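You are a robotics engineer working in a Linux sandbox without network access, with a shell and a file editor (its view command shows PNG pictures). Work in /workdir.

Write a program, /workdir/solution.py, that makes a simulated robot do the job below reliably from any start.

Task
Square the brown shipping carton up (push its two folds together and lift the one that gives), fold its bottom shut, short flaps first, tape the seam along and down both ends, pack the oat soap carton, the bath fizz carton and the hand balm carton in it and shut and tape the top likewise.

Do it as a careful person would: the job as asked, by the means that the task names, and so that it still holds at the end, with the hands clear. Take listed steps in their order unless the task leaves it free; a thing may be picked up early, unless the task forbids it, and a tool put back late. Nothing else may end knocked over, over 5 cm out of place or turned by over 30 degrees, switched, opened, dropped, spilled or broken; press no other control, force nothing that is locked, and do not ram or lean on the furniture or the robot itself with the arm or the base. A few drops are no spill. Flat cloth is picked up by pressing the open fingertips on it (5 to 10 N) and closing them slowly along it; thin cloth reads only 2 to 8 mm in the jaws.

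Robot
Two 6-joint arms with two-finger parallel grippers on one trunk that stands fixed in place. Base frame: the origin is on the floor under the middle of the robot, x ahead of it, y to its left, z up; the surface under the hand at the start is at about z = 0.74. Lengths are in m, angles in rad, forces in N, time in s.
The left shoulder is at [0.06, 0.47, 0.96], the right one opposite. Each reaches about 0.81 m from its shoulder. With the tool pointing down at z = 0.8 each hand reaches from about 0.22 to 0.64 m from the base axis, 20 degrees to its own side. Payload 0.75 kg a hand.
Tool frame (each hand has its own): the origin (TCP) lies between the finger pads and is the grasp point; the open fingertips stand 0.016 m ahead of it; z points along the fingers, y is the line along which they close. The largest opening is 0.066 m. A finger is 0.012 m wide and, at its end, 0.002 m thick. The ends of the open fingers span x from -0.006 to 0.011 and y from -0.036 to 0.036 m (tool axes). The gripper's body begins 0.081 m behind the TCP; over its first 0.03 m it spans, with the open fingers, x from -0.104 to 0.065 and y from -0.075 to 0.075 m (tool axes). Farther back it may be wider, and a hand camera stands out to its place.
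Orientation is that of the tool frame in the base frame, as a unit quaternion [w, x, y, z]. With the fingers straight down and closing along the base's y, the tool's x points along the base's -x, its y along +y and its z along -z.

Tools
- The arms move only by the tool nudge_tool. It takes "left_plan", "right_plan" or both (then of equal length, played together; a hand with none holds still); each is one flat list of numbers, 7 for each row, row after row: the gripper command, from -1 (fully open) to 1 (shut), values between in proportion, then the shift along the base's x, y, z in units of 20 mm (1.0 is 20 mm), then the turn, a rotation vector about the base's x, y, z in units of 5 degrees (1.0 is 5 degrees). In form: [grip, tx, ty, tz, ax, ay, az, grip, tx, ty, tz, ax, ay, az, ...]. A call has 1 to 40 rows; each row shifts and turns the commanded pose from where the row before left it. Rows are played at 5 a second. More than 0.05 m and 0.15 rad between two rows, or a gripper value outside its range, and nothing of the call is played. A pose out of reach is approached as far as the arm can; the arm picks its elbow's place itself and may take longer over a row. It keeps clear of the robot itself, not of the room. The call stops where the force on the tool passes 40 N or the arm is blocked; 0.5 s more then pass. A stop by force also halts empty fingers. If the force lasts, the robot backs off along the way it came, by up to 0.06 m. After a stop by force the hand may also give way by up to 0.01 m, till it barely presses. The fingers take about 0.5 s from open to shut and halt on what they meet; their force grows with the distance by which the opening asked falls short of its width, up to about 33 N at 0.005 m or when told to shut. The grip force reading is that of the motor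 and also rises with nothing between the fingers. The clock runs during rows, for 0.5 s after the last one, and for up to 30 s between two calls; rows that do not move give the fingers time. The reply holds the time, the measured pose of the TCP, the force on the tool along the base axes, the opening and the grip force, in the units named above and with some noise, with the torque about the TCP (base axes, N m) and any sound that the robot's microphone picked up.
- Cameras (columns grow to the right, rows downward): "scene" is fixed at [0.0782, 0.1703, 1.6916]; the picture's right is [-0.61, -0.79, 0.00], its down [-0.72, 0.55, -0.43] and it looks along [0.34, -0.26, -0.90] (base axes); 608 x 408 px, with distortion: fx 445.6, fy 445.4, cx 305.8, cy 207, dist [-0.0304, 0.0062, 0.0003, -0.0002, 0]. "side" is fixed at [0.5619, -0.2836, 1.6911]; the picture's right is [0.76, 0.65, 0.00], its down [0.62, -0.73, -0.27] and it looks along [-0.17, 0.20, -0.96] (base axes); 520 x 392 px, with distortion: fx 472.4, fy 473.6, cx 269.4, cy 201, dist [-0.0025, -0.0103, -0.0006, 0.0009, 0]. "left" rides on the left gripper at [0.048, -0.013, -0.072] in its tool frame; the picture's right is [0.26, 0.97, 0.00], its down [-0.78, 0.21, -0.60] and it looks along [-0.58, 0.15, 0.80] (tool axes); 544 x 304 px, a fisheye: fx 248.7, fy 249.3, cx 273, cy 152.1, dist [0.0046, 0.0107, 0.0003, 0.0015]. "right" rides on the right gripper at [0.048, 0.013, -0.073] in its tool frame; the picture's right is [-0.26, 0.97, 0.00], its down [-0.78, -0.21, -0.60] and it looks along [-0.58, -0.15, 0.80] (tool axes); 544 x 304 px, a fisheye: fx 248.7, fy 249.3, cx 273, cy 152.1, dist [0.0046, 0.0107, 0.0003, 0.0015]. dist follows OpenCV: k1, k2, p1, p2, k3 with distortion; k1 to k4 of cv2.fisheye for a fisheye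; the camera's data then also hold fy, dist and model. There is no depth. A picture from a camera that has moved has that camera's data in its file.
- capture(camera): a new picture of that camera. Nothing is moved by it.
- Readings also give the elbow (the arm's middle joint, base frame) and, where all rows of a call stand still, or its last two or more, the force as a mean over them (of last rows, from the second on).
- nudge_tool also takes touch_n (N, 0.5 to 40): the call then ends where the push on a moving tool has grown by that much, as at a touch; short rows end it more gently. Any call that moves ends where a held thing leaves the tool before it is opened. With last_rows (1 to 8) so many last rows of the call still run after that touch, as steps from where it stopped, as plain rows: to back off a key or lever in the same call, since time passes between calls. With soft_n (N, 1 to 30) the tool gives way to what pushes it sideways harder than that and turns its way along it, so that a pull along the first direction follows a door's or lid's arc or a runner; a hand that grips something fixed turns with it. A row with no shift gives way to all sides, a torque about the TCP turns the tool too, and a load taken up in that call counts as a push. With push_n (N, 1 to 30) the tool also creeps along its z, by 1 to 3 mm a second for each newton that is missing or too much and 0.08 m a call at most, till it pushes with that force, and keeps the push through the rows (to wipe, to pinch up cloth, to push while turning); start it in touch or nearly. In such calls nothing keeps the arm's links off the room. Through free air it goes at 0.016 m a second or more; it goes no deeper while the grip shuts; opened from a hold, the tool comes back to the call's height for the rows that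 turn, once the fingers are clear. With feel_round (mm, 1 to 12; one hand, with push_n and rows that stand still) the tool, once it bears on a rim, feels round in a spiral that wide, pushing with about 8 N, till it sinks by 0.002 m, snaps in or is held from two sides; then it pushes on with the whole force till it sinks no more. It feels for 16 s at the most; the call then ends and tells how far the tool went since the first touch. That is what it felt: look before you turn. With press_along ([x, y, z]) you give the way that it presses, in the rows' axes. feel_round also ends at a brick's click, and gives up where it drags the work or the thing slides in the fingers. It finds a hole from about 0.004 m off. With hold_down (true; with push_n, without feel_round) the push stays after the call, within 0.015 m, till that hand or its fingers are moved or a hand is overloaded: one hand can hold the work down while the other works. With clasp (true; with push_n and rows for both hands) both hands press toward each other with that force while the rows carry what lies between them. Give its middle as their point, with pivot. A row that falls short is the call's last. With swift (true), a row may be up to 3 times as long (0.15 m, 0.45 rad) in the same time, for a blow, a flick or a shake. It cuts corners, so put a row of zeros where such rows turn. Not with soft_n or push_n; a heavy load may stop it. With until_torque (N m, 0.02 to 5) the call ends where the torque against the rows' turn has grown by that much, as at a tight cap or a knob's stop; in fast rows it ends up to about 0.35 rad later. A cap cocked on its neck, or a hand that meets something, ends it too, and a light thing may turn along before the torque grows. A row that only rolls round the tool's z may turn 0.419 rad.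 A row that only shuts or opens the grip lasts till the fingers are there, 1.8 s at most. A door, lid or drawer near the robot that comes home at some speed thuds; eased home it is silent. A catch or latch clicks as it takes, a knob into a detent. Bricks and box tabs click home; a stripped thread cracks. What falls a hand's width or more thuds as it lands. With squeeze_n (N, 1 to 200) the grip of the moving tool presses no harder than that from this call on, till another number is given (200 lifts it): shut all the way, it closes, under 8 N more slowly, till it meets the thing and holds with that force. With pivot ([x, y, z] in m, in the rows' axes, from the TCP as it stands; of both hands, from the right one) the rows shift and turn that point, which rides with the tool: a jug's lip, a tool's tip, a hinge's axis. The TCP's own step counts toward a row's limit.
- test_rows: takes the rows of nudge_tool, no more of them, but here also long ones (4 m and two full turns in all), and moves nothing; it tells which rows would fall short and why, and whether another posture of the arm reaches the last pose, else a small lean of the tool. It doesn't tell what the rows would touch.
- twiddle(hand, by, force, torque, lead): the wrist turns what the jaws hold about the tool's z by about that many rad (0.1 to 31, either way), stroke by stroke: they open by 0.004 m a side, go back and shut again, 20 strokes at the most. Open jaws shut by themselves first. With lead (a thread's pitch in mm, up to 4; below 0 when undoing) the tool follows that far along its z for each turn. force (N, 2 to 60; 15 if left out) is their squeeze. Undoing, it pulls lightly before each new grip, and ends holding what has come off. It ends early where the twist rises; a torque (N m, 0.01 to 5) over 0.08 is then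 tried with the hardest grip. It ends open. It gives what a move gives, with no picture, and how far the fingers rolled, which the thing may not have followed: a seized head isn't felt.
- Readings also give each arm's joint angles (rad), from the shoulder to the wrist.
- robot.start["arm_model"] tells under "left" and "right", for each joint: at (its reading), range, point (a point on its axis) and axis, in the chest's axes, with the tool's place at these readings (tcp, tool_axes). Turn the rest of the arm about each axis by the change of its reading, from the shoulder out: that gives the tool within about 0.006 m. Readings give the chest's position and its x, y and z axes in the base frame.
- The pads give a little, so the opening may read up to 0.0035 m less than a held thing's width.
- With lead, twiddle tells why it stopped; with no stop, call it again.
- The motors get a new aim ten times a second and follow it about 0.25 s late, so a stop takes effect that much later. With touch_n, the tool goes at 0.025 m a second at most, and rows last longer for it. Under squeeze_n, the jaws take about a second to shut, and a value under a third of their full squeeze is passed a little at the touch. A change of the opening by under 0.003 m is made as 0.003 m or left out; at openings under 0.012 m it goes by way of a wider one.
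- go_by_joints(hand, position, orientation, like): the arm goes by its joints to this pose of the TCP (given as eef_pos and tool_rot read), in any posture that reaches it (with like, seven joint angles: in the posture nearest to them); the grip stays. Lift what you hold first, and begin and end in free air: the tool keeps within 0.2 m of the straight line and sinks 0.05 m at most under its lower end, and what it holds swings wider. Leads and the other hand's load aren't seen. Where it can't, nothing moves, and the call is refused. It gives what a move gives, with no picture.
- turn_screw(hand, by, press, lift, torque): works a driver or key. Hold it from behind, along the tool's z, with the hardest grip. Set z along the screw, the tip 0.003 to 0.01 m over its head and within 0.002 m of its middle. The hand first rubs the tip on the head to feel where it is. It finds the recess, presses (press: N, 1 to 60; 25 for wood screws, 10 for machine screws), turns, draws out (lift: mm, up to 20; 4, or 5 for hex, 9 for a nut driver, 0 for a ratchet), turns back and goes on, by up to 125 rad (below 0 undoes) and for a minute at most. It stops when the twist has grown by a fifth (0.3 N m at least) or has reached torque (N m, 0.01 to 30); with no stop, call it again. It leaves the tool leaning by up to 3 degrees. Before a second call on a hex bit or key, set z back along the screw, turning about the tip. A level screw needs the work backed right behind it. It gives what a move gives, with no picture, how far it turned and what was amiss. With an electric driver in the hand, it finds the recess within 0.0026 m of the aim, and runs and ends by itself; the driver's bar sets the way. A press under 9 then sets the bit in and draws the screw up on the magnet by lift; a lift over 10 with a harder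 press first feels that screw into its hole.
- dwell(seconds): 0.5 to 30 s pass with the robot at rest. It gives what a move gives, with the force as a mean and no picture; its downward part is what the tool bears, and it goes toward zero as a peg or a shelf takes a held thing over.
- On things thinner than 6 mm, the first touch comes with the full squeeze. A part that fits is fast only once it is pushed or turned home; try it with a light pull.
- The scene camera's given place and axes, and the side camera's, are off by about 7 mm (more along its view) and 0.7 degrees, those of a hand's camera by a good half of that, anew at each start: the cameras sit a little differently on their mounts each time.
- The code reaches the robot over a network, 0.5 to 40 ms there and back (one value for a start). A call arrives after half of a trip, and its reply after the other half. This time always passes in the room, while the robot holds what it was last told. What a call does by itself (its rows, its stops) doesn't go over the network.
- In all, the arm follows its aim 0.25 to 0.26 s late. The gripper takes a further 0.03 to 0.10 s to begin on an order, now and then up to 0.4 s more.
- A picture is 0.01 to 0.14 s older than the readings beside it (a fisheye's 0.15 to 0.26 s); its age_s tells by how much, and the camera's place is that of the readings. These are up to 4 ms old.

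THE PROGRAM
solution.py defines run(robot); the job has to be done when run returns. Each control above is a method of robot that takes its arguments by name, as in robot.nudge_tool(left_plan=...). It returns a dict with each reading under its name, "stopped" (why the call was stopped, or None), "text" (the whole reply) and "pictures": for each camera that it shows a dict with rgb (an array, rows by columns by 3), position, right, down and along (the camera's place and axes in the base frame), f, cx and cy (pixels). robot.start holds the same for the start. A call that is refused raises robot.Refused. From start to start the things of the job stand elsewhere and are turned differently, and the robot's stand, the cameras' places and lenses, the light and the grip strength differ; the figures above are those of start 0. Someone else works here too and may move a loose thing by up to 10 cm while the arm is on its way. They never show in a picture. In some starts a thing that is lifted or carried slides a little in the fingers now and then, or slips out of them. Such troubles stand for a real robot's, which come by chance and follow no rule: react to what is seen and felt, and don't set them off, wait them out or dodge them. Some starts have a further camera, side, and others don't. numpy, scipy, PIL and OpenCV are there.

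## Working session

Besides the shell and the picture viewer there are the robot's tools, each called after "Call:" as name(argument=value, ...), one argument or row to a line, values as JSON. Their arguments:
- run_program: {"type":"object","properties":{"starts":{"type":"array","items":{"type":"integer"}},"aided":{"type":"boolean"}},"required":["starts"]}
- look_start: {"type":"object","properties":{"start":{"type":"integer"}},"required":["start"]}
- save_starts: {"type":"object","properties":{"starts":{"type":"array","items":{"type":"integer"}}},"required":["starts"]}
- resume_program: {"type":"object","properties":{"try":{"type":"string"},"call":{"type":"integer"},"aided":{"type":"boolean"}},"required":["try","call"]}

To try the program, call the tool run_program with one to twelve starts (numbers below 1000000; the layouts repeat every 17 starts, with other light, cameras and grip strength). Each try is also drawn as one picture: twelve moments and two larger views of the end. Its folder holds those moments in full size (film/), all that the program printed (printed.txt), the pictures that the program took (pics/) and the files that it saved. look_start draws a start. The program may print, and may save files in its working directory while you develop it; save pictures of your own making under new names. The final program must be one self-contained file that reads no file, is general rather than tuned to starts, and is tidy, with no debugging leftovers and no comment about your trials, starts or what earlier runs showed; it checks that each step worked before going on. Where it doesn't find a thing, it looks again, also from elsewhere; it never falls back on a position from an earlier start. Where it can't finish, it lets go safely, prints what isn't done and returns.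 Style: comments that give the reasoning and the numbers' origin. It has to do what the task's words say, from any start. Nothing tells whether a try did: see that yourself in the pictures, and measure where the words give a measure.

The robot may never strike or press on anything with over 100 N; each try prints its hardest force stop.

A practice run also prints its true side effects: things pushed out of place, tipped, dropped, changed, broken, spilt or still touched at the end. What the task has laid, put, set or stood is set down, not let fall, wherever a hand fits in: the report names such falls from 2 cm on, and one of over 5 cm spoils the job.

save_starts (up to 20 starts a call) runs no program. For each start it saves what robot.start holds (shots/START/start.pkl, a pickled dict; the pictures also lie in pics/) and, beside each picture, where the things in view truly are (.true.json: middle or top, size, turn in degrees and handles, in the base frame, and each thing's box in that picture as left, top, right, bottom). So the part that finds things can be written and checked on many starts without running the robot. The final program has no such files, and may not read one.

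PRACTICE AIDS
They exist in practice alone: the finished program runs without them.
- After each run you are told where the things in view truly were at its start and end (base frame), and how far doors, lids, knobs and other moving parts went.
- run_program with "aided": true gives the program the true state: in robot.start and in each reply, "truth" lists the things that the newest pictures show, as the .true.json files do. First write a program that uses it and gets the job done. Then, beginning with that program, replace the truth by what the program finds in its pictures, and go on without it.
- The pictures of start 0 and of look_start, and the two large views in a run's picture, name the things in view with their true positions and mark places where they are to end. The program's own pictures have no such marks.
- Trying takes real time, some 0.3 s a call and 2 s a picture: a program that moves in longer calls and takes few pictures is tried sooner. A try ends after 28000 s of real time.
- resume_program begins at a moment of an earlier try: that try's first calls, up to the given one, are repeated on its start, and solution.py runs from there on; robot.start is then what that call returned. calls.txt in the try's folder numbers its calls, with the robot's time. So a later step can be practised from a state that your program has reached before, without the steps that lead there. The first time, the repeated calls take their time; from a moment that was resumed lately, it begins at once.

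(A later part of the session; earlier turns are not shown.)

```bash
cd /workdir && cat src/66_taping.py
```

```text
# ======================================================================================
# The tape gun. Gripped at the front of its handle, it swings down between the pads until
# the handle meets the hand's bracket. So it stands upright under a slanting hand.
# ======================================================================================

def gun_grip(droop, along=0.0, across=0.0, deeper=0.0):
    """The gun's frame in the tool's axes, by its droop in degrees and its shift in the fingers."""
    R = Ry(-droop * DEG) @ Rx(np.pi)
    return Frame(-R @ vec(along - 0.185, HANDLE[1] + across, -0.017 - deeper), R)


FLAT, DROOP = 3, 49  # degrees: as the gun is picked up, and at the stop
HANGING = gun_grip(DROOP)
ROLL_RIMS = np.vstack([ring(0.054, ROLL + 0.026 * Z), ring(0.054, ROLL - 0.024 * Z)])
GUN_POINTS = np.vstack([*(block.skin() for block in gun_blocks(BASE)[1:]), ROLL_RIMS[:, 0]])


def at_the_gun(cell, site, hanging=(DROOP,)):
    """The way in the lying gun's frame, from above down to the grip. On the last part of it the
    gun's nose rests on the table and the gun turns in the fingers."""
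    def aim(tilt, droop, up=0.0):
        hand = Frame(up * Z, Ry(tilt * DEG)) @ gun_grip(droop, *hanging[1:]).inverse()
        return Aim(hand.p, hand.R)

    turning = [aim(tilt, FLAT + (hanging[0] - FLAT) * (tilt / 28) ** 1.5, 0.0001 * tilt) for tilt in (28, 21, 14, 7, 0)]
    # From far out, the shoulder cannot lift it straight up: it is drawn in at the same time.
    inward = np.clip(length(site.p - cell.right.shoulder) - 0.6, 0, 0.1) * X
    return Way(cell.right, [aim(28, hanging[0], 0.06).shifted(-inward), *turning], (0, 6, -6, 12, -12), touches=("tape gun",))


def spot_gun(cell):
    near, views = cell.things["tape gun"][0].frame.p, []
    for reach in 0.21, 0.3, 0.4, 0.5:
        for _ in range(2):
            views += cell.look(cell.right, near, 0.2 + 0.4 * reach, views)
        gun = find_gun(views, near, reach)
        if gun:
            return cell.note_gun(on_table(*gun.p[:2], gun.yaw, GUN_HEIGHT))
    raise Trouble("cannot find the tape gun")


def hold_gun(cell):
    """See how the gun sits in the hand, and from now on aim with its roller."""
    right, view = cell.right, View(cell, cell.right)
    shape = np.vstack([GUN_SHAPE, ROLL_RIMS])
    numbers, found, _ = max((fit(lambda *n: (view.hand @ gun_grip(*n)).world(shape), (DROOP, along, 0, 0), (4, 0.008, 0.001, 0.005),
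                                 tones([view]), (16, 12, 8, 5, 3)) for along in (0, -0.012, 0.012)), key=lambda result: result[1])
    cell.hanging = numbers if found > 0.3 else (DROOP,)
    grip = gun_grip(*cell.hanging)
    right.contact, right.load, right.held = grip.p, (grip(*GUN_MIDDLE), GUN_WEIGHT), grip.world(GUN_POINTS)
    if found <= 0.3 or abs(numbers[0] - DROOP) > 10 or length(numbers[1:]) > 0.015:
        raise Trouble("the tape gun does not sit well in the hand")
    return grip


def fetch_gun(cell):
    right = cell.right
    spot_gun(cell)
    way = at_the_gun(cell, cell.gun)
    grasp = way.aims[-1].but(gap=0.05)
    stance = Stance(cell, cell.gun, replace(way, aims=[grasp.shifted(0.09 * Z), *way.aims[::-1]]))
    still_there(View(cell, right), cell.gun, GUN_SHAPE, "tape gun")
    stance.move({right: grasp.shifted(0.04 * Z)}, rest=2)
    cell.trim(right)
    stance.move({right: grasp}, step=0.008, rest=2)
    cell.trim(right)
    cell.grip(right, 0, squeeze_n=16)  # half the full squeeze lets the gun's own weight turn it
    if not 0.015 < right.gap < 0.028:
        raise Trouble("the fingers missed the tape gun's handle")
    del cell.things["tape gun"]
    cell.home, cell.hanging = cell.home or cell.gun, (DROOP,)
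    right.cargo, right.held, right.put_back = "tape gun", HANGING.world(GUN_POINTS), partial(return_gun, cell)
    stance.move({right: way.aims[::-1]}, step=0.008, rest=5)
    cell.grip(right, 0, squeeze_n=200)
    hold_gun(cell)


def return_gun(cell):
    """Lay the gun down where it belongs, and see that it lies there."""
    right, way = cell.right, at_the_gun(cell, cell.home, cell.hanging)
    _, style, bend = cell.judge(way, cell.home)
    aims = [aim.within(cell.home, *style) for aim in way.aims]
    cell.travel({cell.left: parked(cell.left), right: (aims[0], bend)})
    cell.trim(right, tries=1)
    cell.move({right: aims[1:3]}, step=0.008, rest=0)
    right.contact, right.load = np.zeros(3), NO_LOAD
    cell.move({right: aims[3:]}, step=0.006, rest=2)
    cell.trim(right, only=Z)
    right.forget_held()
    cell.note_gun(cell.home)
    cell.grip(right, 0.05)
    cell.move({right: right.aim.shifted(0.09 * Z)}, step=0.012)
    spot_gun(cell)
    # Half of the 5 cm and 30 degrees that count as out of place, since the gun is used twice.
    if length(cell.gun(*GUN_MIDDLE) - cell.home(*GUN_MIDDLE)) < 0.024 and abs(wrapped(cell.gun.yaw - cell.home.yaw)) < 14 * DEG:
        cell.home = None


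def tidy_gun(cell):
    fetch_gun(cell)
    return_gun(cell)


def roller_at(u, z, lean=0.0, push=(0, 0), grip=HANGING):
    """The aim that has the roller there, over the seam. The gun leans (degrees) toward -u."""
    hand = Frame(vec(u, 0, z), Ry((90 - lean) * DEG) @ Rx(90 * DEG)) @ grip.inverse()
    return Aim(hand.p, hand.R, 0.0, vec(push[0], 0, push[1]))


# On the far wall the gun leans so far that the roll clears the carton's edge. The blade meets
# the tape at a lean of about 48 degrees.
LEANING = 54


def taping(cell):
    stages = ((0.17, -0.03, 0), (0.145, -0.05, 0), (0.126, 0.016, 0), (0, 0.016, 0), (-0.1, 0.016, 0), (-0.1, 0.016, 25),
              (-0.1, 0.016, LEANING), (-0.13, -0.05, LEANING), (-0.145, -0.055, 40), (-0.145, 0.03, 30))
    return Way(cell.right, [roller_at(*stage) for stage in stages],
               held=HANGING.world(GUN_POINTS), load=(HANGING(*GUN_MIDDLE), GUN_WEIGHT))


def run_tape(cell):
    """Roll the tape up one end wall, along the seam and down the other end wall, and cut it.

    It sticks only where the roller has pressed it with some 5 N. The left hand weighs the carton
    down against that, and steps aside once the first 60 mm of tape keep the flaps down.
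    """
    left, right = cell.arms
    stance = Stance(cell, cell.carton.mouth, taping(cell))
    stance.styles[left] = 0, 0
    grip, wall, top = hold_gun(cell), END + ROLLER, CARD / 2 + ROLLER
    pressed = wall - 0.011  # where the roller reads when it presses, as the gun gives in the fingers

    def lead(arm, aims, exact=None, bearing=None, step=0.005):
        # Until it is cut, the tape ties the gun to the carton. So the stroke goes on after a
        # hitch, and the pictures tell afterwards whether it has to be done again.
        try:
            stance.move({arm: aims}, step=step, turn=(2.5 if arm is right else 5) * DEG, rest=2)
            if exact is not None:
                cell.trim(arm, within=0.003, only=stance.site.R @ exact)
            if bearing is not None:
                cell.bear(arm, stance.site.R @ bearing)
        except Trouble as trouble:
            if right.held is None:
                raise
            print(f"While taping: {trouble}")
            return False
        return True

    def roll_to(*stages, **options):
        return lead(right, [roller_at(*stage, grip=grip) for stage in stages], **options)

    stance.move({right: roller_at(wall + 0.02, -0.052, grip=grip), left: ASTRIDE.but(push=-20 * Z)}, step=0.005, rest=2)
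    cell.trim(right)
    roll_to((wall, -0.052), (pressed, -0.048, 0, (-4.8, 0)), bearing=X)
    roll_to((pressed, -0.04, 0, (-4.8, 2)), (pressed, -0.003, 0, (-4.5, 2)), exact=Z)
    # A roller that presses on a corner jumps off it to either side, so corners are taken lightly.
    # If it still slips back down the wall, it comes down farther in.
    for inset in 0.02, 0.035, 0.05:
        roll_to((wall, top + 0.006, 0, (-2, 2)), exact=Z)
        roll_to((END - inset, top + 0.006, 0, (-1, 0)), exact=X)
        lead(left, ASTRIDE.but(push=-13 * Z))
        if roll_to((END - inset, top, 0, (-1, -8)), bearing=Z):
            break
    roll_to((0.045, top, 0, (-2, -8)), exact=X, bearing=Z)
    lead(left, [ASTRIDE, ASTRIDE.shifted(0.04 * Z)], step=0.01)
    left.bias = np.zeros(6)
    lead(left, ASIDE, step=0.015)
    for u in -0.02, -0.088:
        roll_to((u, top, 0, (-2, -8)), exact=X, bearing=Z)
    roll_to(*((-0.09, top, lean, (0, -7)) for lean in np.linspace(10, LEANING, 5)), bearing=Z)
    lead(left, [PINNING.shifted(0.01 * Z), PINNING, PINNING.but(push=-10 * Z)], bearing=Z, step=0.008)
    roll_to((0.002 - END, top, LEANING, (-1, -7)), exact=X)
    roll_to((-wall - 0.003, top - 0.003, LEANING, (-1, 0)), exact=X)
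    lead(left, PINNING.but(push=-20 * Z))
    roll_to((-wall - 0.002, -0.008, LEANING, (0, -1)), exact=Z)
    roll_to((-pressed, -0.008, LEANING, (4.3, -1)), bearing=X)
    roll_to((-pressed, -0.041, LEANING, (4.3, -2)), exact=Z)
    # Raising the handle brings the blade down on the taut tape. Any lower on the wall, the
    # roll would meet the carton's edge first; in case it still does, the second try is higher.
    cell.sounds = ""
    for z, lean in itertools.product((-0.043, -0.031), range(50, 28, -3)):
        roll_to((-pressed, z, lean, (3.5, -2)))
        if "snap" in cell.sounds:
            break
    roll_to((-wall, z, lean), (-0.145, -0.055, min(lean, 43)), (-0.145, 0.06, 30), step=0.012)
    lead(left, [PINNING, PINNING.shifted(0.05 * Z)], step=0.01)
    if "snap" not in cell.sounds:
        raise Trouble("the tape was not heard to be cut")


def tape_holds(cell):
    """Whether stuck tape covers the seam and goes down both end walls."""
    mouth, views = cell.carton.mouth, []
    for cone in 0.35, 0.6, 0.6:  # glare can bleach it from one side
        for arm in cell.arms:
            views += cell.look(arm, mouth(arm.side * 0.07, 0, 0), 0.25, views, mouth.R @ vec(arm.side, 0, 1.1), cone)
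        if tape_seen(views, mouth).all():
            return True
    print("The tape does not cover the seam and both ends.")
    return False
```

```bash
cd /workdir && cat src/20_arm.py
```

```text
# ======================================================================================
# The arms
# ======================================================================================

# Link lengths and joint ranges are those of robot.start["arm_model"]. The reading's third
# joint is fixed at zero and left out. All poses in this program are of the fingertips.
UPPER_ARM = vec(0.0595, 0, 0.3)
FOREARM, WRIST_TO_TIP, TCP_TO_TIP = 0.3, 0.216, 0.016
CRANK = np.arctan2(UPPER_ARM[0], UPPER_ARM[2])
LOWEST = vec(-3.054, -1.815, CRANK + 10 * DEG, -3.054, -1.833, -3.054)  # elbow never straight
HIGHEST = vec(3.054, 1.222, 3.107, 3.054, 2.199, 3.054)
SWING = vec(0.5, 0.5, 0.4, 0.2, 0.2, 0.12)  # about how far the hand moves for each joint's radian
WIDEST = 0.066

# The joints act as springs with dry friction. STIFFNESS (N m per rad) is the force reading
# over the joints' lag; DRAG is the lag that is left after a move in free air.
STIFFNESS = vec(68, 220, 260, 54, 86, 13)
DRAG = vec(0.2, 0.5, 0.4, 0.1, 0.2, 0.1) * DEG
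SAG = 8.0  # the arms also droop as if this weight hung from the wrist
# The weight of such an arm, lumped at elbow, wrist and fingertips, and the torque (N m) that
# the shoulder can just lift. A stretched arm with the tape gun in its hand exceeds that.
OWN_WEIGHT, STALL = vec(8.6, 8.2, 3.2), 10.1
NO_LOAD = np.zeros(3), 0.0

# The right gripper, measured in pictures, in mm from the fingertips along the tool's axes.
# The left one is its mirror image.
GRIPPER = np.vstack([Block(vec(*low) / 1000, vec(*high) / 1000).skin() for low, high in (
    ((-35, -75, -118), (30, 75, -97)),     # finger rail
    ((30, 0, -114), (65, 28, -78)),        # hand camera
    ((-42, -25, -151), (20, 25, -116)),    # motor
    ((-122, -28, -154), (-40, 28, -114)),  # bracket with a second, larger camera
    ((-30, -36, -231), (30, 36, -151)))])  # wrist
# One finger: a chisel of 12 x 2 mm that swells to 56 x 26 mm over its first 54 mm.
FINGER = np.array([(side * (0.006 + 0.022 * swell), back * (0.002 + 0.024 * swell), -depth)
                   for depth in np.arange(0, 0.098, 0.009)
                   for swell in [min(1, depth / 0.054)]
                   for side in (-1, 0, 1) for back in (0, 1)])
SLEEVE = 0.028 * Rz(np.arange(8) * np.pi / 4) @ X  # a ring round the forearm

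# Where the hand cameras nominally sit, in the same axes (from the cameras' own data).
MOUNT = {"left": Frame(vec(0.048, -0.013, -0.089), turned([-0.544, -0.419, 1.264])),
         "right": Frame(vec(0.048, 0.013, -0.089), turned([-0.448, -0.583, 1.760]))}


@dataclass(frozen=True)
class Aim:
    """What a hand is to do: fingertip place, tool axes, opening, and a force to exert."""

    tip: np.ndarray
    R: np.ndarray
    gap: float = 0.0
    push: np.ndarray = field(default_factory=lambda: np.zeros(3))

    def but(self, **changes):
        return replace(self, **changes)

    def shifted(self, step):
        return replace(self, tip=self.tip + step)

    def toward(self, other, part):
        return Aim(self.tip + part * (other.tip - self.tip),
                   turned(part * turn_of(other.R @ self.R.T)) @ self.R,
                   self.gap + part * (other.gap - self.gap),
                   self.push + part * (other.push - self.push))

    def within(self, frame, swivel=0.0, spin=0.0):
        """This aim was given in `frame`; the same in the base frame. The hand may also be
        turned (degrees) about the upright through its tips, and about its own axis."""
        R = Rz(swivel * DEG) @ self.R @ Rz(spin * DEG) if swivel or spin else self.R
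        return Aim(frame(*self.tip), frame.R @ R, self.gap, frame.R @ self.push)


class Arm:
    """One arm: its kinematics, its calibration, its last readings and its last order."""

    def __init__(self, name):
        self.name = name
        self.side = 1 if name == "right" else -1  # also the end of the carton that it works at
        self.shoulder = vec(0.06, -0.47 * self.side, 0.96)
        # Six joint offsets, the camera's shift and turn on its mount, the base's shift.
        self.errors = np.zeros(15)
        self.slack = np.zeros(6)    # -1 to 1: which way each joint's friction last resisted
        self.bias = np.zeros(6)     # correction of place and turn, found by `Rig.trim`
        self.contact = np.zeros(3)  # the point that does the work, in the tool's axes
        self.load = NO_LOAD         # (middle in the tool's axes, weight) of a held thing
        self.held = None            # points on it, in the tool's axes
        self.cargo = None           # its name
        self.put_back = None        # a function that takes it back to where it lay
        self.aim = self.wanted = self.ordered = self.accepted = None
        self.angles = self.residue = self.force = self.gap = None

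    # ---- kinematics

    def links(self, q, nominal=False):
        """Fingertip frame, then a point on each joint's axis and that axis."""
        shoulder = self.shoulder if nominal else self.shoulder + self.errors[12:]
        upper = Rz(self.side * q[0]) @ Ry(q[1])
        fore = upper @ Ry(q[2])
        rolled = fore @ Rz(self.side * q[3])
        R = rolled @ Ry(q[4]) @ Rz(self.side * q[5])
        elbow = shoulder + upper @ UPPER_ARM
        wrist = elbow + FOREARM * fore[:, 2]
        points = np.array([shoulder, shoulder, elbow, elbow, wrist, wrist])
        axes = np.array([self.side * Z, upper[:, 1], upper[:, 1], self.side * fore[:, 2],
                         rolled[:, 1], self.side * R[:, 2]])
        return Frame(wrist + WRIST_TO_TIP * R[:, 2], R), points, axes

    def jacobian(self, q, point):
        _, points, axes = self.links(q)
        return np.vstack([np.cross(axes, point - points).T, axes.T])

    def solve(self, tip, R, bend=1):
        """Joint angles for one pose or many. `bend` is the sign of the wrist's bend."""
        x, y, z = np.moveaxis(tip - WRIST_TO_TIP * R[..., 2] - self.shoulder - self.errors[12:], -1, 0)
        upper, out = length(UPPER_ARM), np.hypot(x, y)
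        cosine = (out ** 2 + z ** 2 - upper ** 2 - FOREARM ** 2) / (2 * upper * FOREARM)
        elbow = np.arccos(np.clip(cosine, -1, 1))
        waist = np.arctan2(y, x)
        lift = np.arctan2(out, z) - np.arctan2(FOREARM * np.sin(elbow), upper + FOREARM * np.cos(elbow))
        M = Ry(-lift - elbow) @ Rz(-waist) @ R
        return np.stack([self.side * waist, lift - CRANK, elbow + CRANK,
                         self.side * np.arctan2(bend * M[..., 1, 2], bend * M[..., 0, 2]),
                         bend * np.arccos(np.clip(M[..., 2, 2], -1, 1)),
                         self.side * np.arctan2(bend * M[..., 2, 1], -bend * M[..., 2, 0])], -1)

    def room(self, q):
        """The least angle left to a joint's end, or to a straight wrist (which is singular)."""
        read = q - self.errors[:6]
        return min(np.min(read - LOWEST), np.min(HIGHEST - read), np.min(np.abs(read[..., 4])))

    def reserve(self, q, load):
        """The torque that the shoulder has left for lifting."""
        hand, points, axes = self.links(q)
        levers = np.vstack([points[2], points[4], hand.p, hand(*load[0])]) - points[0]
        return STALL - np.r_[OWN_WEIGHT, load[1]] @ np.cross(Z, levers) @ axes[1]

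    def best_bend(self, aims):
        """The room along a path, and the bend that gives it. A joint that jumps has none."""
        tips, turns = np.array([a.tip for a in aims]), np.array([a.R for a in aims])
        paths = {bend: self.solve(tips, turns, bend) for bend in (1, -1)}
        return max((-1 if (np.abs(np.diff(q, axis=0)) > np.pi / 2).any() else self.room(q), bend)
                   for bend, q in paths.items())

    def shape(self, q, gap, held, bare=0.0):
        """Points on forearm, gripper and what it holds, without the fingers' first `bare` m."""
        hand, (_, _, elbow, _, wrist, _), axes = self.links(q)
        finger = FINGER[FINGER[:, 2] <= -bare] + gap / 2 * Y
        own = [GRIPPER * (1, self.side, 1), finger, finger * (1, -1, 1)]
        if held is not None:
            own.append(held)
        ring = SLEEVE @ axes_from(axes[3], axes[2]).T
        forearm = np.linspace(elbow, wrist, 12)[:, None] + ring
        return np.vstack([hand.world(np.vstack(own)), forearm.reshape(-1, 3)])

    def cloud(self):
        """The arm's present shape, ready for asking distances."""
        return cKDTree(self.shape(self.q, self.gap, self.held))

    # ---- readings

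    def take(self, reply):
        self.angles = np.delete(reply[self.name + "_joint angles"], 2)
        tcp = self.links(self.angles, nominal=True)[0](0, 0, -TCP_TO_TIP)
        self.residue = reply[self.name + "_eef_pos"] - tcp  # the place is read more finely
        self.force = np.array(reply[self.name + "_wrist_force"])
        self.gap = reply[self.name + "_width"]

    @property
    def q(self):
        return self.angles + self.errors[:6]

    @property
    def frame(self):
        hand = self.links(self.q)[0]
        return Frame(hand.p + self.residue, hand.R)

    @property
    def tip(self):
        return self.frame.p

    @property
    def bend(self):
        return 1 if self.wanted[4] >= 0 else -1

    @property
    def miss(self):
        """How far the working point and the tool's turn are from the aim."""
        place = Frame(self.aim.tip, self.aim.R)(*self.contact) - self.frame(*self.contact)
        return np.r_[place, turn_of(self.aim.R @ self.frame.R.T)]

    @property
    def busy(self):
        return self.aim.push.any()

    def accept_pose(self):
        """After a stop, the robot's order is the pose that the arm has reached."""
        self.aim = Aim(self.tip, self.frame.R, self.aim.gap if self.aim else min(self.gap, WIDEST))
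        self.wanted, self.ordered = self.q, self.links(self.angles, nominal=True)[0]
        self.bias, self.slack = np.zeros(6), np.zeros(6)
        self.accepted = self.aim, self.wanted, self.ordered, self.slack

    def forget_held(self):
        self.contact, self.load = np.zeros(3), NO_LOAD
        self.held = self.cargo = self.put_back = None

    # ---- orders

    def order(self, aim, bend=None):
        """The joint angles and the pose to ask for, so that the true hand does `aim`."""
        R = turned(self.bias[3:]) @ aim.R
        tip = aim.tip + self.bias[:3] + (aim.R - R) @ self.contact
        q = min((self.solve(tip, R, b) for b in ([bend] if bend else [1, -1])),
                key=lambda option: np.abs(option - self.wanted).sum())
        # A force comes from winding the joints' springs up by its torque. The robot takes a
        # lag of 0.13 rad for a blocked arm.
        forces = (self.contact, aim.push), (-WRIST_TO_TIP * Z, SAG * Z), (self.load[0], self.load[1] * Z)
        torque = sum(force @ self.jacobian(q, tip + R @ point)[:3] for point, force in forces)
        q = q + np.clip(torque / STIFFNESS, -0.105, 0.105)
        # Friction changes sides within the first quarter of a degree of a joint's move.
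        self.slack = np.clip(self.slack + (q - self.wanted) / (0.25 * DEG), -1, 1)
        self.aim, self.wanted = aim, q
        angles = q - self.errors[:6] + self.slack * DRAG
        self.ordered = self.links(angles, nominal=True)[0]
        return angles, self.ordered


def listed(way):
    return way if isinstance(way, list) else [way]


def tcp_of(frame):
    return frame(0, 0, -TCP_TO_TIP)


def parked(arm):
    """High up and out at the side, where a hand is in nobody's way; and the wrist's bend there."""
    return Aim(vec(0.3, -0.45 * arm.side, 1.03), DOWN, arm.aim.gap), 1


class Rig:
    """Both arms, and the blocks that they have to keep clear of."""

    def __init__(self, robot):
        self.robot = robot
        self.left, self.right = self.arms = Arm("left"), Arm("right")
        self.sounds = ""
        self.random = np.random.default_rng(0)
        # The robot's platform overhangs the table, 0.1 m higher, up to x = 0.183.
        self.things = {"table": [Block((0, -1, 0.5), (1.2, 1, TABLE))],
                       "platform": [Block((-0.25, -0.65, 0.77), (0.186, 0.65, 0.842))]}
        for arm in self.arms:
            arm.take(robot.start)
            arm.accept_pose()

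    def blocks(self, *without):
        return [b for name, blocks in self.things.items() if name not in without for b in blocks]

    def other(self, arm):
        return self.left if arm is self.right else self.right

    def call(self, control, **arguments):
        """Use one of the robot's controls, and keep the arms' orders in step with the robot's."""
        try:
            reply = getattr(self.robot, control)(**arguments)
        except self.robot.Refused as why:
            for arm in self.arms:
                arm.aim, arm.wanted, arm.ordered, arm.slack = arm.accepted
            raise Refusal(f"the robot refused a move: {why}") from None
        self.sounds += "".join(line for line in reply["text"].split("\n") if "heard" in line)
        if "left_eef_pos" not in reply:
            return reply
        for arm in self.arms:
            arm.take(reply)
            aim, bias = arm.aim, arm.bias
            if reply["stopped"] or f"{arm.name} hand out of reach" in reply["text"]:
                arm.accept_pose()
            if arm.name + "_plan" not in arguments and arguments.get("hand") != arm.name:
                arm.aim, arm.bias = aim, bias  # a bystander takes its aim up again
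            arm.accepted = arm.aim, arm.wanted, arm.ordered, arm.slack
        for arm in self.arms:
            # Nothing that is carried is under 19 mm thick.
            if arm.held is not None and (arm.gap < 0.012 or f"({arm.name} hand): the held thing" in (reply["stopped"] or "")):
                name, points = arm.cargo, arm.frame.world(arm.held)
                self.things[name] = [Block(vec(*points.min(0)[:2], TABLE), vec(*points.max(0)[:2], TABLE + 0.06))]
                arm.forget_held()
                raise Trouble(f"the {name} slipped out of the {arm.name} hand")
        return reply

    def move(self, ways, step=0.02, turn=5 * DEG, rest=1, **options):
        """Lead one hand or both through aims, {arm: aim or list of aims}, in straight lines.

        A row takes 0.2 s, so `step` and `turn` set the speed; `rest` rows stand still at the end.
        """
        ways = {arm: [arm.aim] + listed(way) for arm, way in ways.items()}
        rows = []
        for legs in zip(*(zip(way, way[1:]) for way in ways.values())):
            count = 1 + int(max(max(length(b.tip - a.tip) / step, length(turn_of(b.R @ a.R.T)) / turn,
                                    length(b.push - a.push) / 3) for a, b in legs) - 1e-6)
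            rows += [[a.toward(b, (k + 1) / count) for a, b in legs] for k in range(count)]
        rows += rows[-1:] * rest
        while rows:
            plans, sent = {arm: [] for arm in ways}, []
            while rows and len(sent) < 34:  # a call takes 40 rows at the most
                sent += self.add_row(plans, rows[0]) * [rows.pop(0)]
            stopped = self.call("nudge_tool", **{a.name + "_plan": p for a, p in plans.items()}, **options)["stopped"]
            if stopped:
                for arm in self.arms:
                    if arm.busy:  # the stop has taken its force off as well
                        self.move({arm: arm.aim}, rest=0)
                # The robot also stops when a flap that was only pinched leaves the fingers.
                if "held thing" not in stopped:
                    raise Trouble(stopped)
                row = re.search(r"row (\d+)", stopped)
                rows[:0] = sent[int(row[1]):] if row else []

    @staticmethod
    def add_row(plans, aims):
        """Add a row for each hand, in nudge_tool's units. Returns into how many it had to be cut."""
        steps = []
        for arm, aim in zip(plans, aims):
            before = arm.ordered
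            after = arm.order(aim)[1]
            steps.append((tcp_of(after) - tcp_of(before), turn_of(after.R @ before.R.T)))
        count = 1 + int(max(max(length(shift) / 0.045, length(turn) / 0.14) for shift, turn in steps))
        for plan, aim, (shift, turn) in zip(plans.values(), aims, steps):
            grip = np.clip(1 - 2 * aim.gap / WIDEST, -1, 1)
            plan += [float(n) for n in (grip, *shift / count / 0.02, *turn / count / (5 * DEG))] * count
        return count

    def trim(self, *arms, tries=2, within=0.0015, only=None):
        """Correct the orders by what the hands still miss; along one direction if `only`."""
        for _ in range(tries):
            todo = []
            for arm in arms:
                miss = arm.miss if only is None else np.r_[only * (arm.miss[:3] @ only), 0, 0, 0]
                if length(miss[:3]) > 0.025:
                    raise Trouble(f"something holds the {arm.name} hand back")
                if length(miss[:3]) > within or length(miss[3:]) > 1 * DEG:
                    arm.bias = arm.bias + miss
                    todo.append(arm)
            if not todo:
                return
            self.move({arm: arm.aim for arm in todo}, rest=2)

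    def bear(self, arm, normal):
        """In contact the surface decides where the tips are. Move the order along its normal
        to there, so that the hand presses with just the force of its aim."""
        for _ in range(3):
            if abs(arm.miss[:3] @ normal) > 0.012:
                raise Trouble(f"the {arm.name} hand does not bear on what it should")
            beyond = -(arm.miss + arm.bias)[:3] @ normal
            if abs(beyond) > 0.0007:
                arm.bias = arm.bias + np.r_[beyond * normal, 0, 0, 0]
                self.move({arm: arm.aim}, rest=2)

    def grip(self, arm, gap, **options):
        self.move({arm: arm.aim.but(gap=gap)}, rest=2, **options)

    # ---- moves through free air

    def travel(self, goals):
        """Take hands to aims, {arm: (aim, bend)}, by their joints and round whatever is in the way.

        The hand with the easier way goes first. If there is none, a free hand makes room.
        """
        waiting = dict(goals)
        free = [arm for arm in self.arms if not arm.busy]
        while waiting:
            routes = ((arm, self.route(arm, *goal, attempts)) for attempts in (0, 40, 400) for arm, goal in waiting.items())
            arm, route = next(((arm, route) for arm, route in routes if route), (None, None))
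            if route:
                self.follow(arm, route, waiting.pop(arm)[0].gap)
            else:
                arm = next((arm for arm in free if self.other(arm) in waiting), None)
                route = arm and self.route(arm, *parked(arm), 400)
                if not route:
                    raise Trouble("the hands find no free way")
                self.follow(arm, route, arm.aim.gap)
            free = [other for other in free if other is not arm]

    def park(self, *arms):
        self.travel({arm: parked(arm) for arm in arms})

    def follow(self, arm, route, gap):
        if abs(gap - arm.aim.gap) > 0.002:
            self.move({arm: arm.aim.but(gap=gap)}, rest=0)
        arm.bias = np.zeros(6)
        for start, end in zip(route, route[1:]):
            # Short legs keep go_by_joints on the line in joint space that was checked.
            stops = np.linspace(start, end, 2 + int(np.max(np.abs(end - start) / vec(45, 45, 45, 100, 70, 120) / DEG)))
            for here, there in zip(stops, stops[1:]):
                aims = [Aim(hand.p, hand.R, gap) for hand in (arm.links(q)[0] for q in np.linspace(here, there, 9)[1:])]
                try:
                    self.go_by_joints(arm, aims[-1], np.sign(there[4]))
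                except Refusal:
                    # It wants more room than it needs. Rows can go the same way, but not through a straight wrist.
                    if here[4] * there[4] < 0:
                        raise
                    self.move({arm: aims}, step=0.03, turn=7 * DEG)

    def go_by_joints(self, arm, aim, bend):
        angles, ordered = arm.order(aim, bend)
        stopped = self.call("go_by_joints", hand=arm.name, position=tcp_of(ordered).tolist(),
                            orientation=np.roll(Rotation.from_matrix(ordered.R).as_quat(), 1).tolist(),
                            like=np.insert(angles, 2, 0).tolist())["stopped"]
        if stopped:
            raise Trouble(stopped)

    def route(self, arm, aim, bend, attempts):
        """Joint angles from here to an aim: straight if that is free, else over random stations."""
        blocks, neighbour = self.blocks(), self.other(arm).cloud()

        def margins(q):
            # As shares of what is wanted: 25 mm from things, 45 mm from the other arm, 0.5 N m.
            points = arm.shape(q, aim.gap, arm.held)
            return vec(clearance(points, blocks) / 0.025, neighbour.query(points, distance_upper_bound=0.06)[0].min() / 0.045,
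                       arm.reserve(q, arm.load) / 0.5)

        start, goal = arm.solve(arm.aim.tip, arm.aim.R, arm.bend), arm.solve(aim.tip, aim.R, bend)
        if arm.room(goal) <= 0 or margins(goal)[1] < 0.33:
            return None
        ends = [(q, margins(q) - 0.12) for q in (start, goal)]

        def passable(a, b):
            # Near an end that has less than the whole margins itself, less will do.
            line = np.linspace(a, b, 3 + int(np.abs(b - a) @ SWING / 0.025))
            return all((margins(q) >= np.min([np.ones(3)] + [own + 1.2 * np.abs(q - end).max() for end, own in ends], 0)).all()
                       for q in self.random.permutation(line))

        def station(near, scatter):
            hand = arm.links(near)[0]
            inward = (arm.shoulder - hand.p) * (1, 1, 0) * self.random.uniform(0, 0.3) * (arm.reserve(near, arm.load) < 1.5)
            q = arm.solve(hand.p + inward + self.random.uniform(0.03, 0.2) * Z, hand.R, np.sign(near[4]))
            return q + scatter * self.random.normal(size=6) * vec(0.3, 0.2, 0.2, 0.4, 0.3, 0.4)

        if passable(start, goal):
            return [start, goal]
        trees = [[start]], [[goal]]
        for attempt in range(attempts):
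            grown, facing = trees[attempt % 2], trees[1 - attempt % 2]
            branch = grown[self.random.integers(len(grown))]
            q = station(branch[-1], min(1.5, attempt / 40))
            x, _, z = arm.links(q)[0].p  # only over the table is the room known
            if len(branch) < 3 and x > 0.14 and z < 1.35 and arm.room(q) > 3 * DEG and passable(branch[-1], q):
                grown.append(branch + [q])
                for match in sorted(facing, key=len)[:8]:
                    if passable(q, match[-1]):
                        return (branch + [q] + match[::-1])[::1 if attempt % 2 == 0 else -1]
        return None
```

```bash
cd /workdir && cat src/55_cell.py && cat src/80_job.py
```

```text
# ======================================================================================
# Knowing where the things are, and choosing where to work
# ======================================================================================

@dataclass(frozen=True)
class Way:
    """The aims that a hand will pass, in the frame of its work. It may take any style among
    the `swivels` and `spins` (see `Aim.within`), and come close to the things it `touches`."""

    arm: Arm
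    aims: list
    swivels: tuple = (0,)
    spins: tuple = (0,)
    touches: tuple = ("carton",)
    held: np.ndarray = None  # what it will then carry, as in `Arm`
    load: tuple = NO_LOAD


@dataclass(frozen=True)
class Needs:
    """What a step needs of the carton's site: ways for the hands, and room for `swept` points.
    The search for a site begins at the `usual` one, which follows from the arms' reach."""

    ways: list
    swept: np.ndarray
    usual: Frame = None


class Cell(Rig):
    """The rig, together with what it knows of the things."""

    def __init__(self, robot):
        super().__init__(robot)
        self.carton = self.gun = None
        self.home = None     # where the gun belongs, from when it is picked up until it is back
        self.hanging = None  # how the gun sits in the right hand (see `gun_grip`)
        self.sealed, self.packed = [], []  # the postures in which tape was seen to hold; the goods inside

    def note_carton(self, carton):
        self.carton, self.things["carton"] = carton, carton.blocks()

    def note_gun(self, frame):
        self.gun, self.things["tape gun"] = frame, gun_blocks(frame)

    def judge(self, way, site, enough=1.0, floor=-np.inf):
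        """The best style for a way at a site: its ease, the style, and the wrist's bend.

        An ease of 1 means 10 degrees short of every joint's end, 15 mm clear of all things, and
        0.8 N m to spare. The search ends at `enough`, and spends no time on what is under `floor`.
        """
        arm, blocks, best = way.arm, self.blocks(*way.touches), (floor, None, None)
        for style in itertools.product(way.swivels, way.spins):
            aims = [aim.within(site, *style) for aim in way.aims]
            room, bend = arm.best_bend(aims)
            ease = room / (10 * DEG)
            for aim in aims:
                if ease > best[0]:
                    q = arm.solve(aim.tip, aim.R, bend)
                    ease = min(ease, clearance(arm.shape(q, aim.gap, way.held, bare=0.03), blocks) / 0.015,
                               arm.reserve(q, way.load) / 0.8 if way.load[1] else ease)
            if ease > best[0]:
                best = ease, style, bend
            if ease >= enough:
                break
        return best

    def ease(self, needs, site, floor=-np.inf):
        """The least ease among the ways and the swept room of `needs`, up to 1."""
        least = min(1, clearance(site.world(needs.swept), self.blocks("table", "carton")) / 0.015)
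        for way in needs.ways:
            if least > floor:
                least = min(least, self.judge(way, site, least, floor)[0])
        return least

    def look(self, arm, target, distance=0.34, unlike=(), side=Z, cone=1.2):
        """A picture of `target` from a free place near the hand, but away from earlier views.

        The place lies toward `side`, give or take `cone` as much sideways. A hand that holds
        something down stays where it is.
        """
        if arm.busy:
            return [View(self, arm)]

        def cost(aim):
            eye = Frame(aim.tip, aim.R)(*MOUNT[arm.name].p)
            novelty = min([0.15] + [length(eye - view.eye.p) for view in unlike])
            return np.abs(arm.solve(aim.tip, aim.R) - arm.q) @ SWING - 8 * novelty

        neighbour = self.other(arm).cloud()
        gap = WIDEST if arm.held is None else arm.aim.gap
        aims = [looking(arm, target + distance * unit(side + cone * self.random.uniform(-1, 1, 3) * (1, 1, 0)), target,
                        self.random.uniform(-100, 100)).but(gap=gap) for _ in range(400)]
        for aim in sorted(aims, key=cost):
            q = arm.solve(aim.tip, aim.R)
            if arm.room(q) > 8 * DEG:
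                points, sight = arm.shape(q, gap, arm.held), np.linspace(aim.tip, target, 8)
                if clearance(points, self.blocks()) > 0.04 and neighbour.query([*points, *sight])[0].min() > 0.05:
                    route = self.route(arm, aim, 1, attempts=40)
                    if route:
                        self.follow(arm, route, gap)
                        return [View(self, arm)]
        return []


def identify(cell, views, points):
    """Find every thing in the calibrated views, and level the calibration on their heights."""
    carton, found, height = find_carton(views, Carton(on_table(0.4, -0.15, -90 * DEG)), 0.22, 66 * DEG)
    goods = {name: find_good(views, name, vec(0.45, 0.1), 0.4, TABLE + BOARD[2]) for name in GOODS}
    gun = find_gun(views, vec(0.45, -0.5), 0.4)
    missing = [name for name, thing in {"flat carton": found > 0.55, "tape gun": gun, **goods}.items() if not thing]
    if missing:
        raise Trouble("cannot find the " + " and the ".join(missing))
    level = np.mean([height, gun.p[2] - TABLE - GUN_HEIGHT]
                    + [good.frame.p[2] - good.half[2] - TABLE - BOARD[2] for good in goods.values()])
    for arm in cell.arms:
        arm.errors[14] -= level
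        arm.aim = arm.aim.shifted(-level * Z)
    for view in views:
        view.place()
    cell.note_carton(carton)
    cell.note_gun(on_table(*gun.p[:2], gun.yaw, GUN_HEIGHT))
    cell.things.update({name: [good] for name, good in goods.items()})
    cell.things["board"] = [find_board(views, goods.values())]
    cell.things["leaflet"] = [find_leaflet(points - level * Z, cell.random)]


def take_stock(cell):
    """Calibrate the arms and find the things; what is missed is looked for from other places."""
    # Until they are found: room for low things anywhere, and for tall ones at the back.
    cell.things["unknown"] = [Block((0.15, -0.8, 0.7), (1, 0.6, 0.86)), Block((0.55, -0.6, 0.7), (1, 0.2, 1.01))]
    cell.park(*cell.arms)
    views = survey(cell, scatter=0.03 if cell.left.errors.any() else 0.0)
    identify(cell, views, calibrate(cell, views))
    del cell.things["unknown"]


def locate(cell, *expected):
    """Find the carton, in one of the expected states, with both hands' cameras from ever more places."""
    # Once the bottom is shut, the outlines do not tell it from the top; its tape does.
    views, by_tape = [], cell.sealed and len({state.posture for state in expected}) > 1
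    for reach in 0.06, 0.12, 0.2:
        for arm in cell.arms:
            views += cell.look(arm, expected[0].outline().mean(0), unlike=views)
        if len(views) > 2 or len(expected) == 1:
            for carton, found, _ in sorted((find_carton(views, state, reach) for state in expected), key=lambda result: -result[1]):
                if found > 0.55 and not (by_tape and tape_seen(views, carton.bottom).sum() < 3):
                    return cell.note_carton(carton)
    raise Trouble("cannot find the carton")


def apart(first, second):
    """About how far a carton's ends move between two frames."""
    return length(first.p - second.p) + HALF_LENGTH * abs(wrapped(first.yaw - second.yaw))


def between(first, second, part):
    return on_table(*(first.p + part * (second.p - first.p))[:2], first.yaw + part * wrapped(second.yaw - first.yaw))


class Stance:
    """Hands that have gone to the first aims of their ways, and now work in the site's frame."""

    def __init__(self, cell, site, *ways):
        self.cell, self.site, self.styles, self.swept, goals = cell, site, {}, [], {}
        for way in ways:
            ease, style, bend = cell.judge(way, site, enough=1.2)
            if ease <= 0:
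                raise Trouble("the hands have no room there")
            aims = [aim.within(site, *style) for aim in way.aims]
            self.styles[way.arm], goals[way.arm] = style, (aims[0], bend)
            self.swept += [way.arm.shape(way.arm.solve(aim.tip, aim.R, bend), aim.gap, way.held) for aim in aims]
        cell.travel({**self.hindrances(), **goals})

    def hindrances(self):
        """Where to send a free hand that has no part in the work but is in its way."""
        return {arm: parked(arm) for arm in self.cell.arms if arm not in self.styles and not arm.busy
                and arm.cloud().query(np.vstack(self.swept), distance_upper_bound=0.06)[0].min() < 0.05}

    def move(self, ways, **options):
        return self.cell.move({arm: [aim.within(self.site, *self.styles[arm]) for aim in listed(way)]
                               for arm, way in ways.items()}, **options)

    def tip(self, arm):
        return self.site.local(arm.tip)


def stand_by(cell, *ways):
    """Take a stance at the carton and look once more: someone may have moved it meanwhile.

    From so near, the views can confirm its place, but are too narrow to find a new one.
    """
    stance = Stance(cell, cell.carton.frame, *ways)
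    views = [View(cell, arm) for arm in stance.styles if arm.held is None]
    views = views or cell.look(cell.left, cell.carton.outline().mean(0), 0.38)
    cell.travel(stance.hindrances())
    carton, found, *_ = fit_carton(views, cell.carton, 0.003)
    if found > 0.42 and apart(stance.site, carton.frame) < 0.007:
        if len(views) > 1:
            cell.note_carton(carton)
            stance.site = carton.frame
        return stance
    locate(cell, cell.carton)
    if apart(stance.site, cell.carton.frame) > 0.015:
        raise Trouble("the carton was not where it had been seen")
    return Stance(cell, cell.carton.frame, *ways)


def still_there(view, frame, shape, name):
    """A thing's frame, refined by a last view from near by; trouble if it has been moved."""
    def frame_at(*numbers):
        return frame @ Frame(vec(*numbers[:3]), Rz(numbers[3]))

    numbers, found, _ = fit(lambda *n: frame_at(*n).world(shape), np.zeros(4), (0.003, 0.003, 0.001, DEG), tones([view]), (12, 8, 5, 3))
    if found < 0.4 or length(numbers[:3]) > 0.007:
        raise Trouble(f"the {name} was not where it had been seen")
    return frame_at(*numbers)
# ======================================================================================
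# The job
# ======================================================================================

def close(cell):
    """Fold and tape the upper end; or, if its flaps stay down by themselves, inspect the tape."""
    if cell.carton.flaps.min() > 80 * DEG and tape_holds(cell):
        return cell.sealed.append(cell.carton.posture)
    bring(cell, closing_needs(cell))
    if cell.carton.flaps[:2].min() < 83 * DEG and cell.carton.flaps[2:].max() < 15 * DEG:
        tuck(cell)
    fold(cell)
    fetch_gun(cell)
    run_tape(cell)
    return_gun(cell)
    locate(cell, cell.carton.but(taped=True))


def steps_left(cell):
    """What is still to do, judged by what was last seen: pairs of a description and a step."""
    carton = cell.carton
    early = carton is None or carton.posture in ("flat", "lying")
    steps = (("finding the things", take_stock, carton is None),
             ("squaring the carton up", square, early and (not carton or carton.posture == "flat" or abs(carton.skew) > 12 * DEG)),
             ("standing it on its top", roll, early),
             ("closing its bottom", close, "bottom up" not in cell.sealed),
             ("turning it over", roll, early or carton.posture != "upright"),
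             *((f"packing the {name}", partial(pack, name=name), name not in cell.packed) for name in GOODS),
             ("closing its top", close, "upright" not in cell.sealed),
             ("putting the tape gun back", tidy_gun, cell.home is not None))
    return [(what, step) for what, step, due in steps if due]


def back_off(cell):
    """Take all force off, draw both hands back and up, and put back what they hold."""
    ways = {}
    for arm in cell.arms:
        arm.bias = np.zeros(6)
        pinching = arm.held is None and arm.gap > arm.aim.gap + 0.003
        here = Aim(arm.tip, arm.frame.R, min(WIDEST, arm.gap + 0.015) if pinching else arm.aim.gap)
        out = np.zeros(3)
        if cell.carton:
            # A hand at a wall's outside leaves it sideways first; any other goes straight up.
            point = cell.carton.frame.local(arm.frame(*arm.contact))
            out = cell.carton.frame.R @ (np.sign(point) * (np.abs(point) > (HALF_LENGTH - 0.004, HALF_WIDTH - 0.004, np.inf)))
        ways[arm] = [here, here.shifted(0.02 * out + 0.005 * Z),
                     here.shifted(0.02 * out + np.clip(TABLE + 0.24 - arm.frame(*arm.contact)[2], 0.005, 0.2) * Z)]
    cell.move(ways, step=0.01)
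    for arm in cell.arms:
        if arm.put_back:
            arm.put_back()


def possible_states(cell):
    """What the carton may look like after a step that went wrong."""
    carton, frame, skew = cell.carton, cell.carton.frame, cell.carton.skew
    if carton.posture in ("flat", "lying"):
        return [carton, Carton(frame), Carton(frame, "bottom up", skew=skew),
                *(Carton(frame, "lying", skew=angle * DEG) for angle in (5, 20, 35, 50, 65))]
    if cell.sealed and carton.posture != "upright":
        return shut_postures(frame)
    flaps = (0, 0, 0, 0), (90, 90, 0, 0), (60, 60, 0, 0), (90, 90, 25, 25)
    states = [carton, *(Carton(frame, carton.posture, DEG * vec(*angles), skew) for angles in flaps)]
    if carton.flaps[2:].min() > 70 * DEG:  # the long flaps were down, so tape may hold them
        states += [Carton(frame, carton.posture, SHUT, skew, taped) for taped in (False, True)]
    return states


def recover(cell):
    back_off(cell)
    if cell.carton:
        locate(cell, *possible_states(cell))
    if cell.home:
        spot_gun(cell)


def attempt(what, step, cell):
    """Whether a step went through. A fit to pictures that show too little ends in a ValueError."""
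    try:
        step(cell)
    except (Trouble, ValueError) as trouble:
        print(f"Trouble while {what}: {trouble}")
        return False
    return True


def run(robot):
    cell, rounds, in_order = Cell(robot), Counter(), True
    # After trouble, the next round goes to finding out how things stand.
    while steps_left(cell) and max(rounds.values(), default=0) < 14:
        what, step = steps_left(cell)[0]
        rounds[what] += 1
        in_order = attempt(what, step if in_order else recover, cell)
    for _ in range(3):
        in_order = in_order or attempt("letting go", back_off, cell)
        in_order = in_order and attempt("clearing the hands", lambda cell: cell.park(*cell.arms), cell)
        if in_order:
            break
    undone = [what for what, _ in steps_left(cell)]
    print("Not done: " + "; ".join(undone) if undone else "The carton is packed and taped shut.")
```

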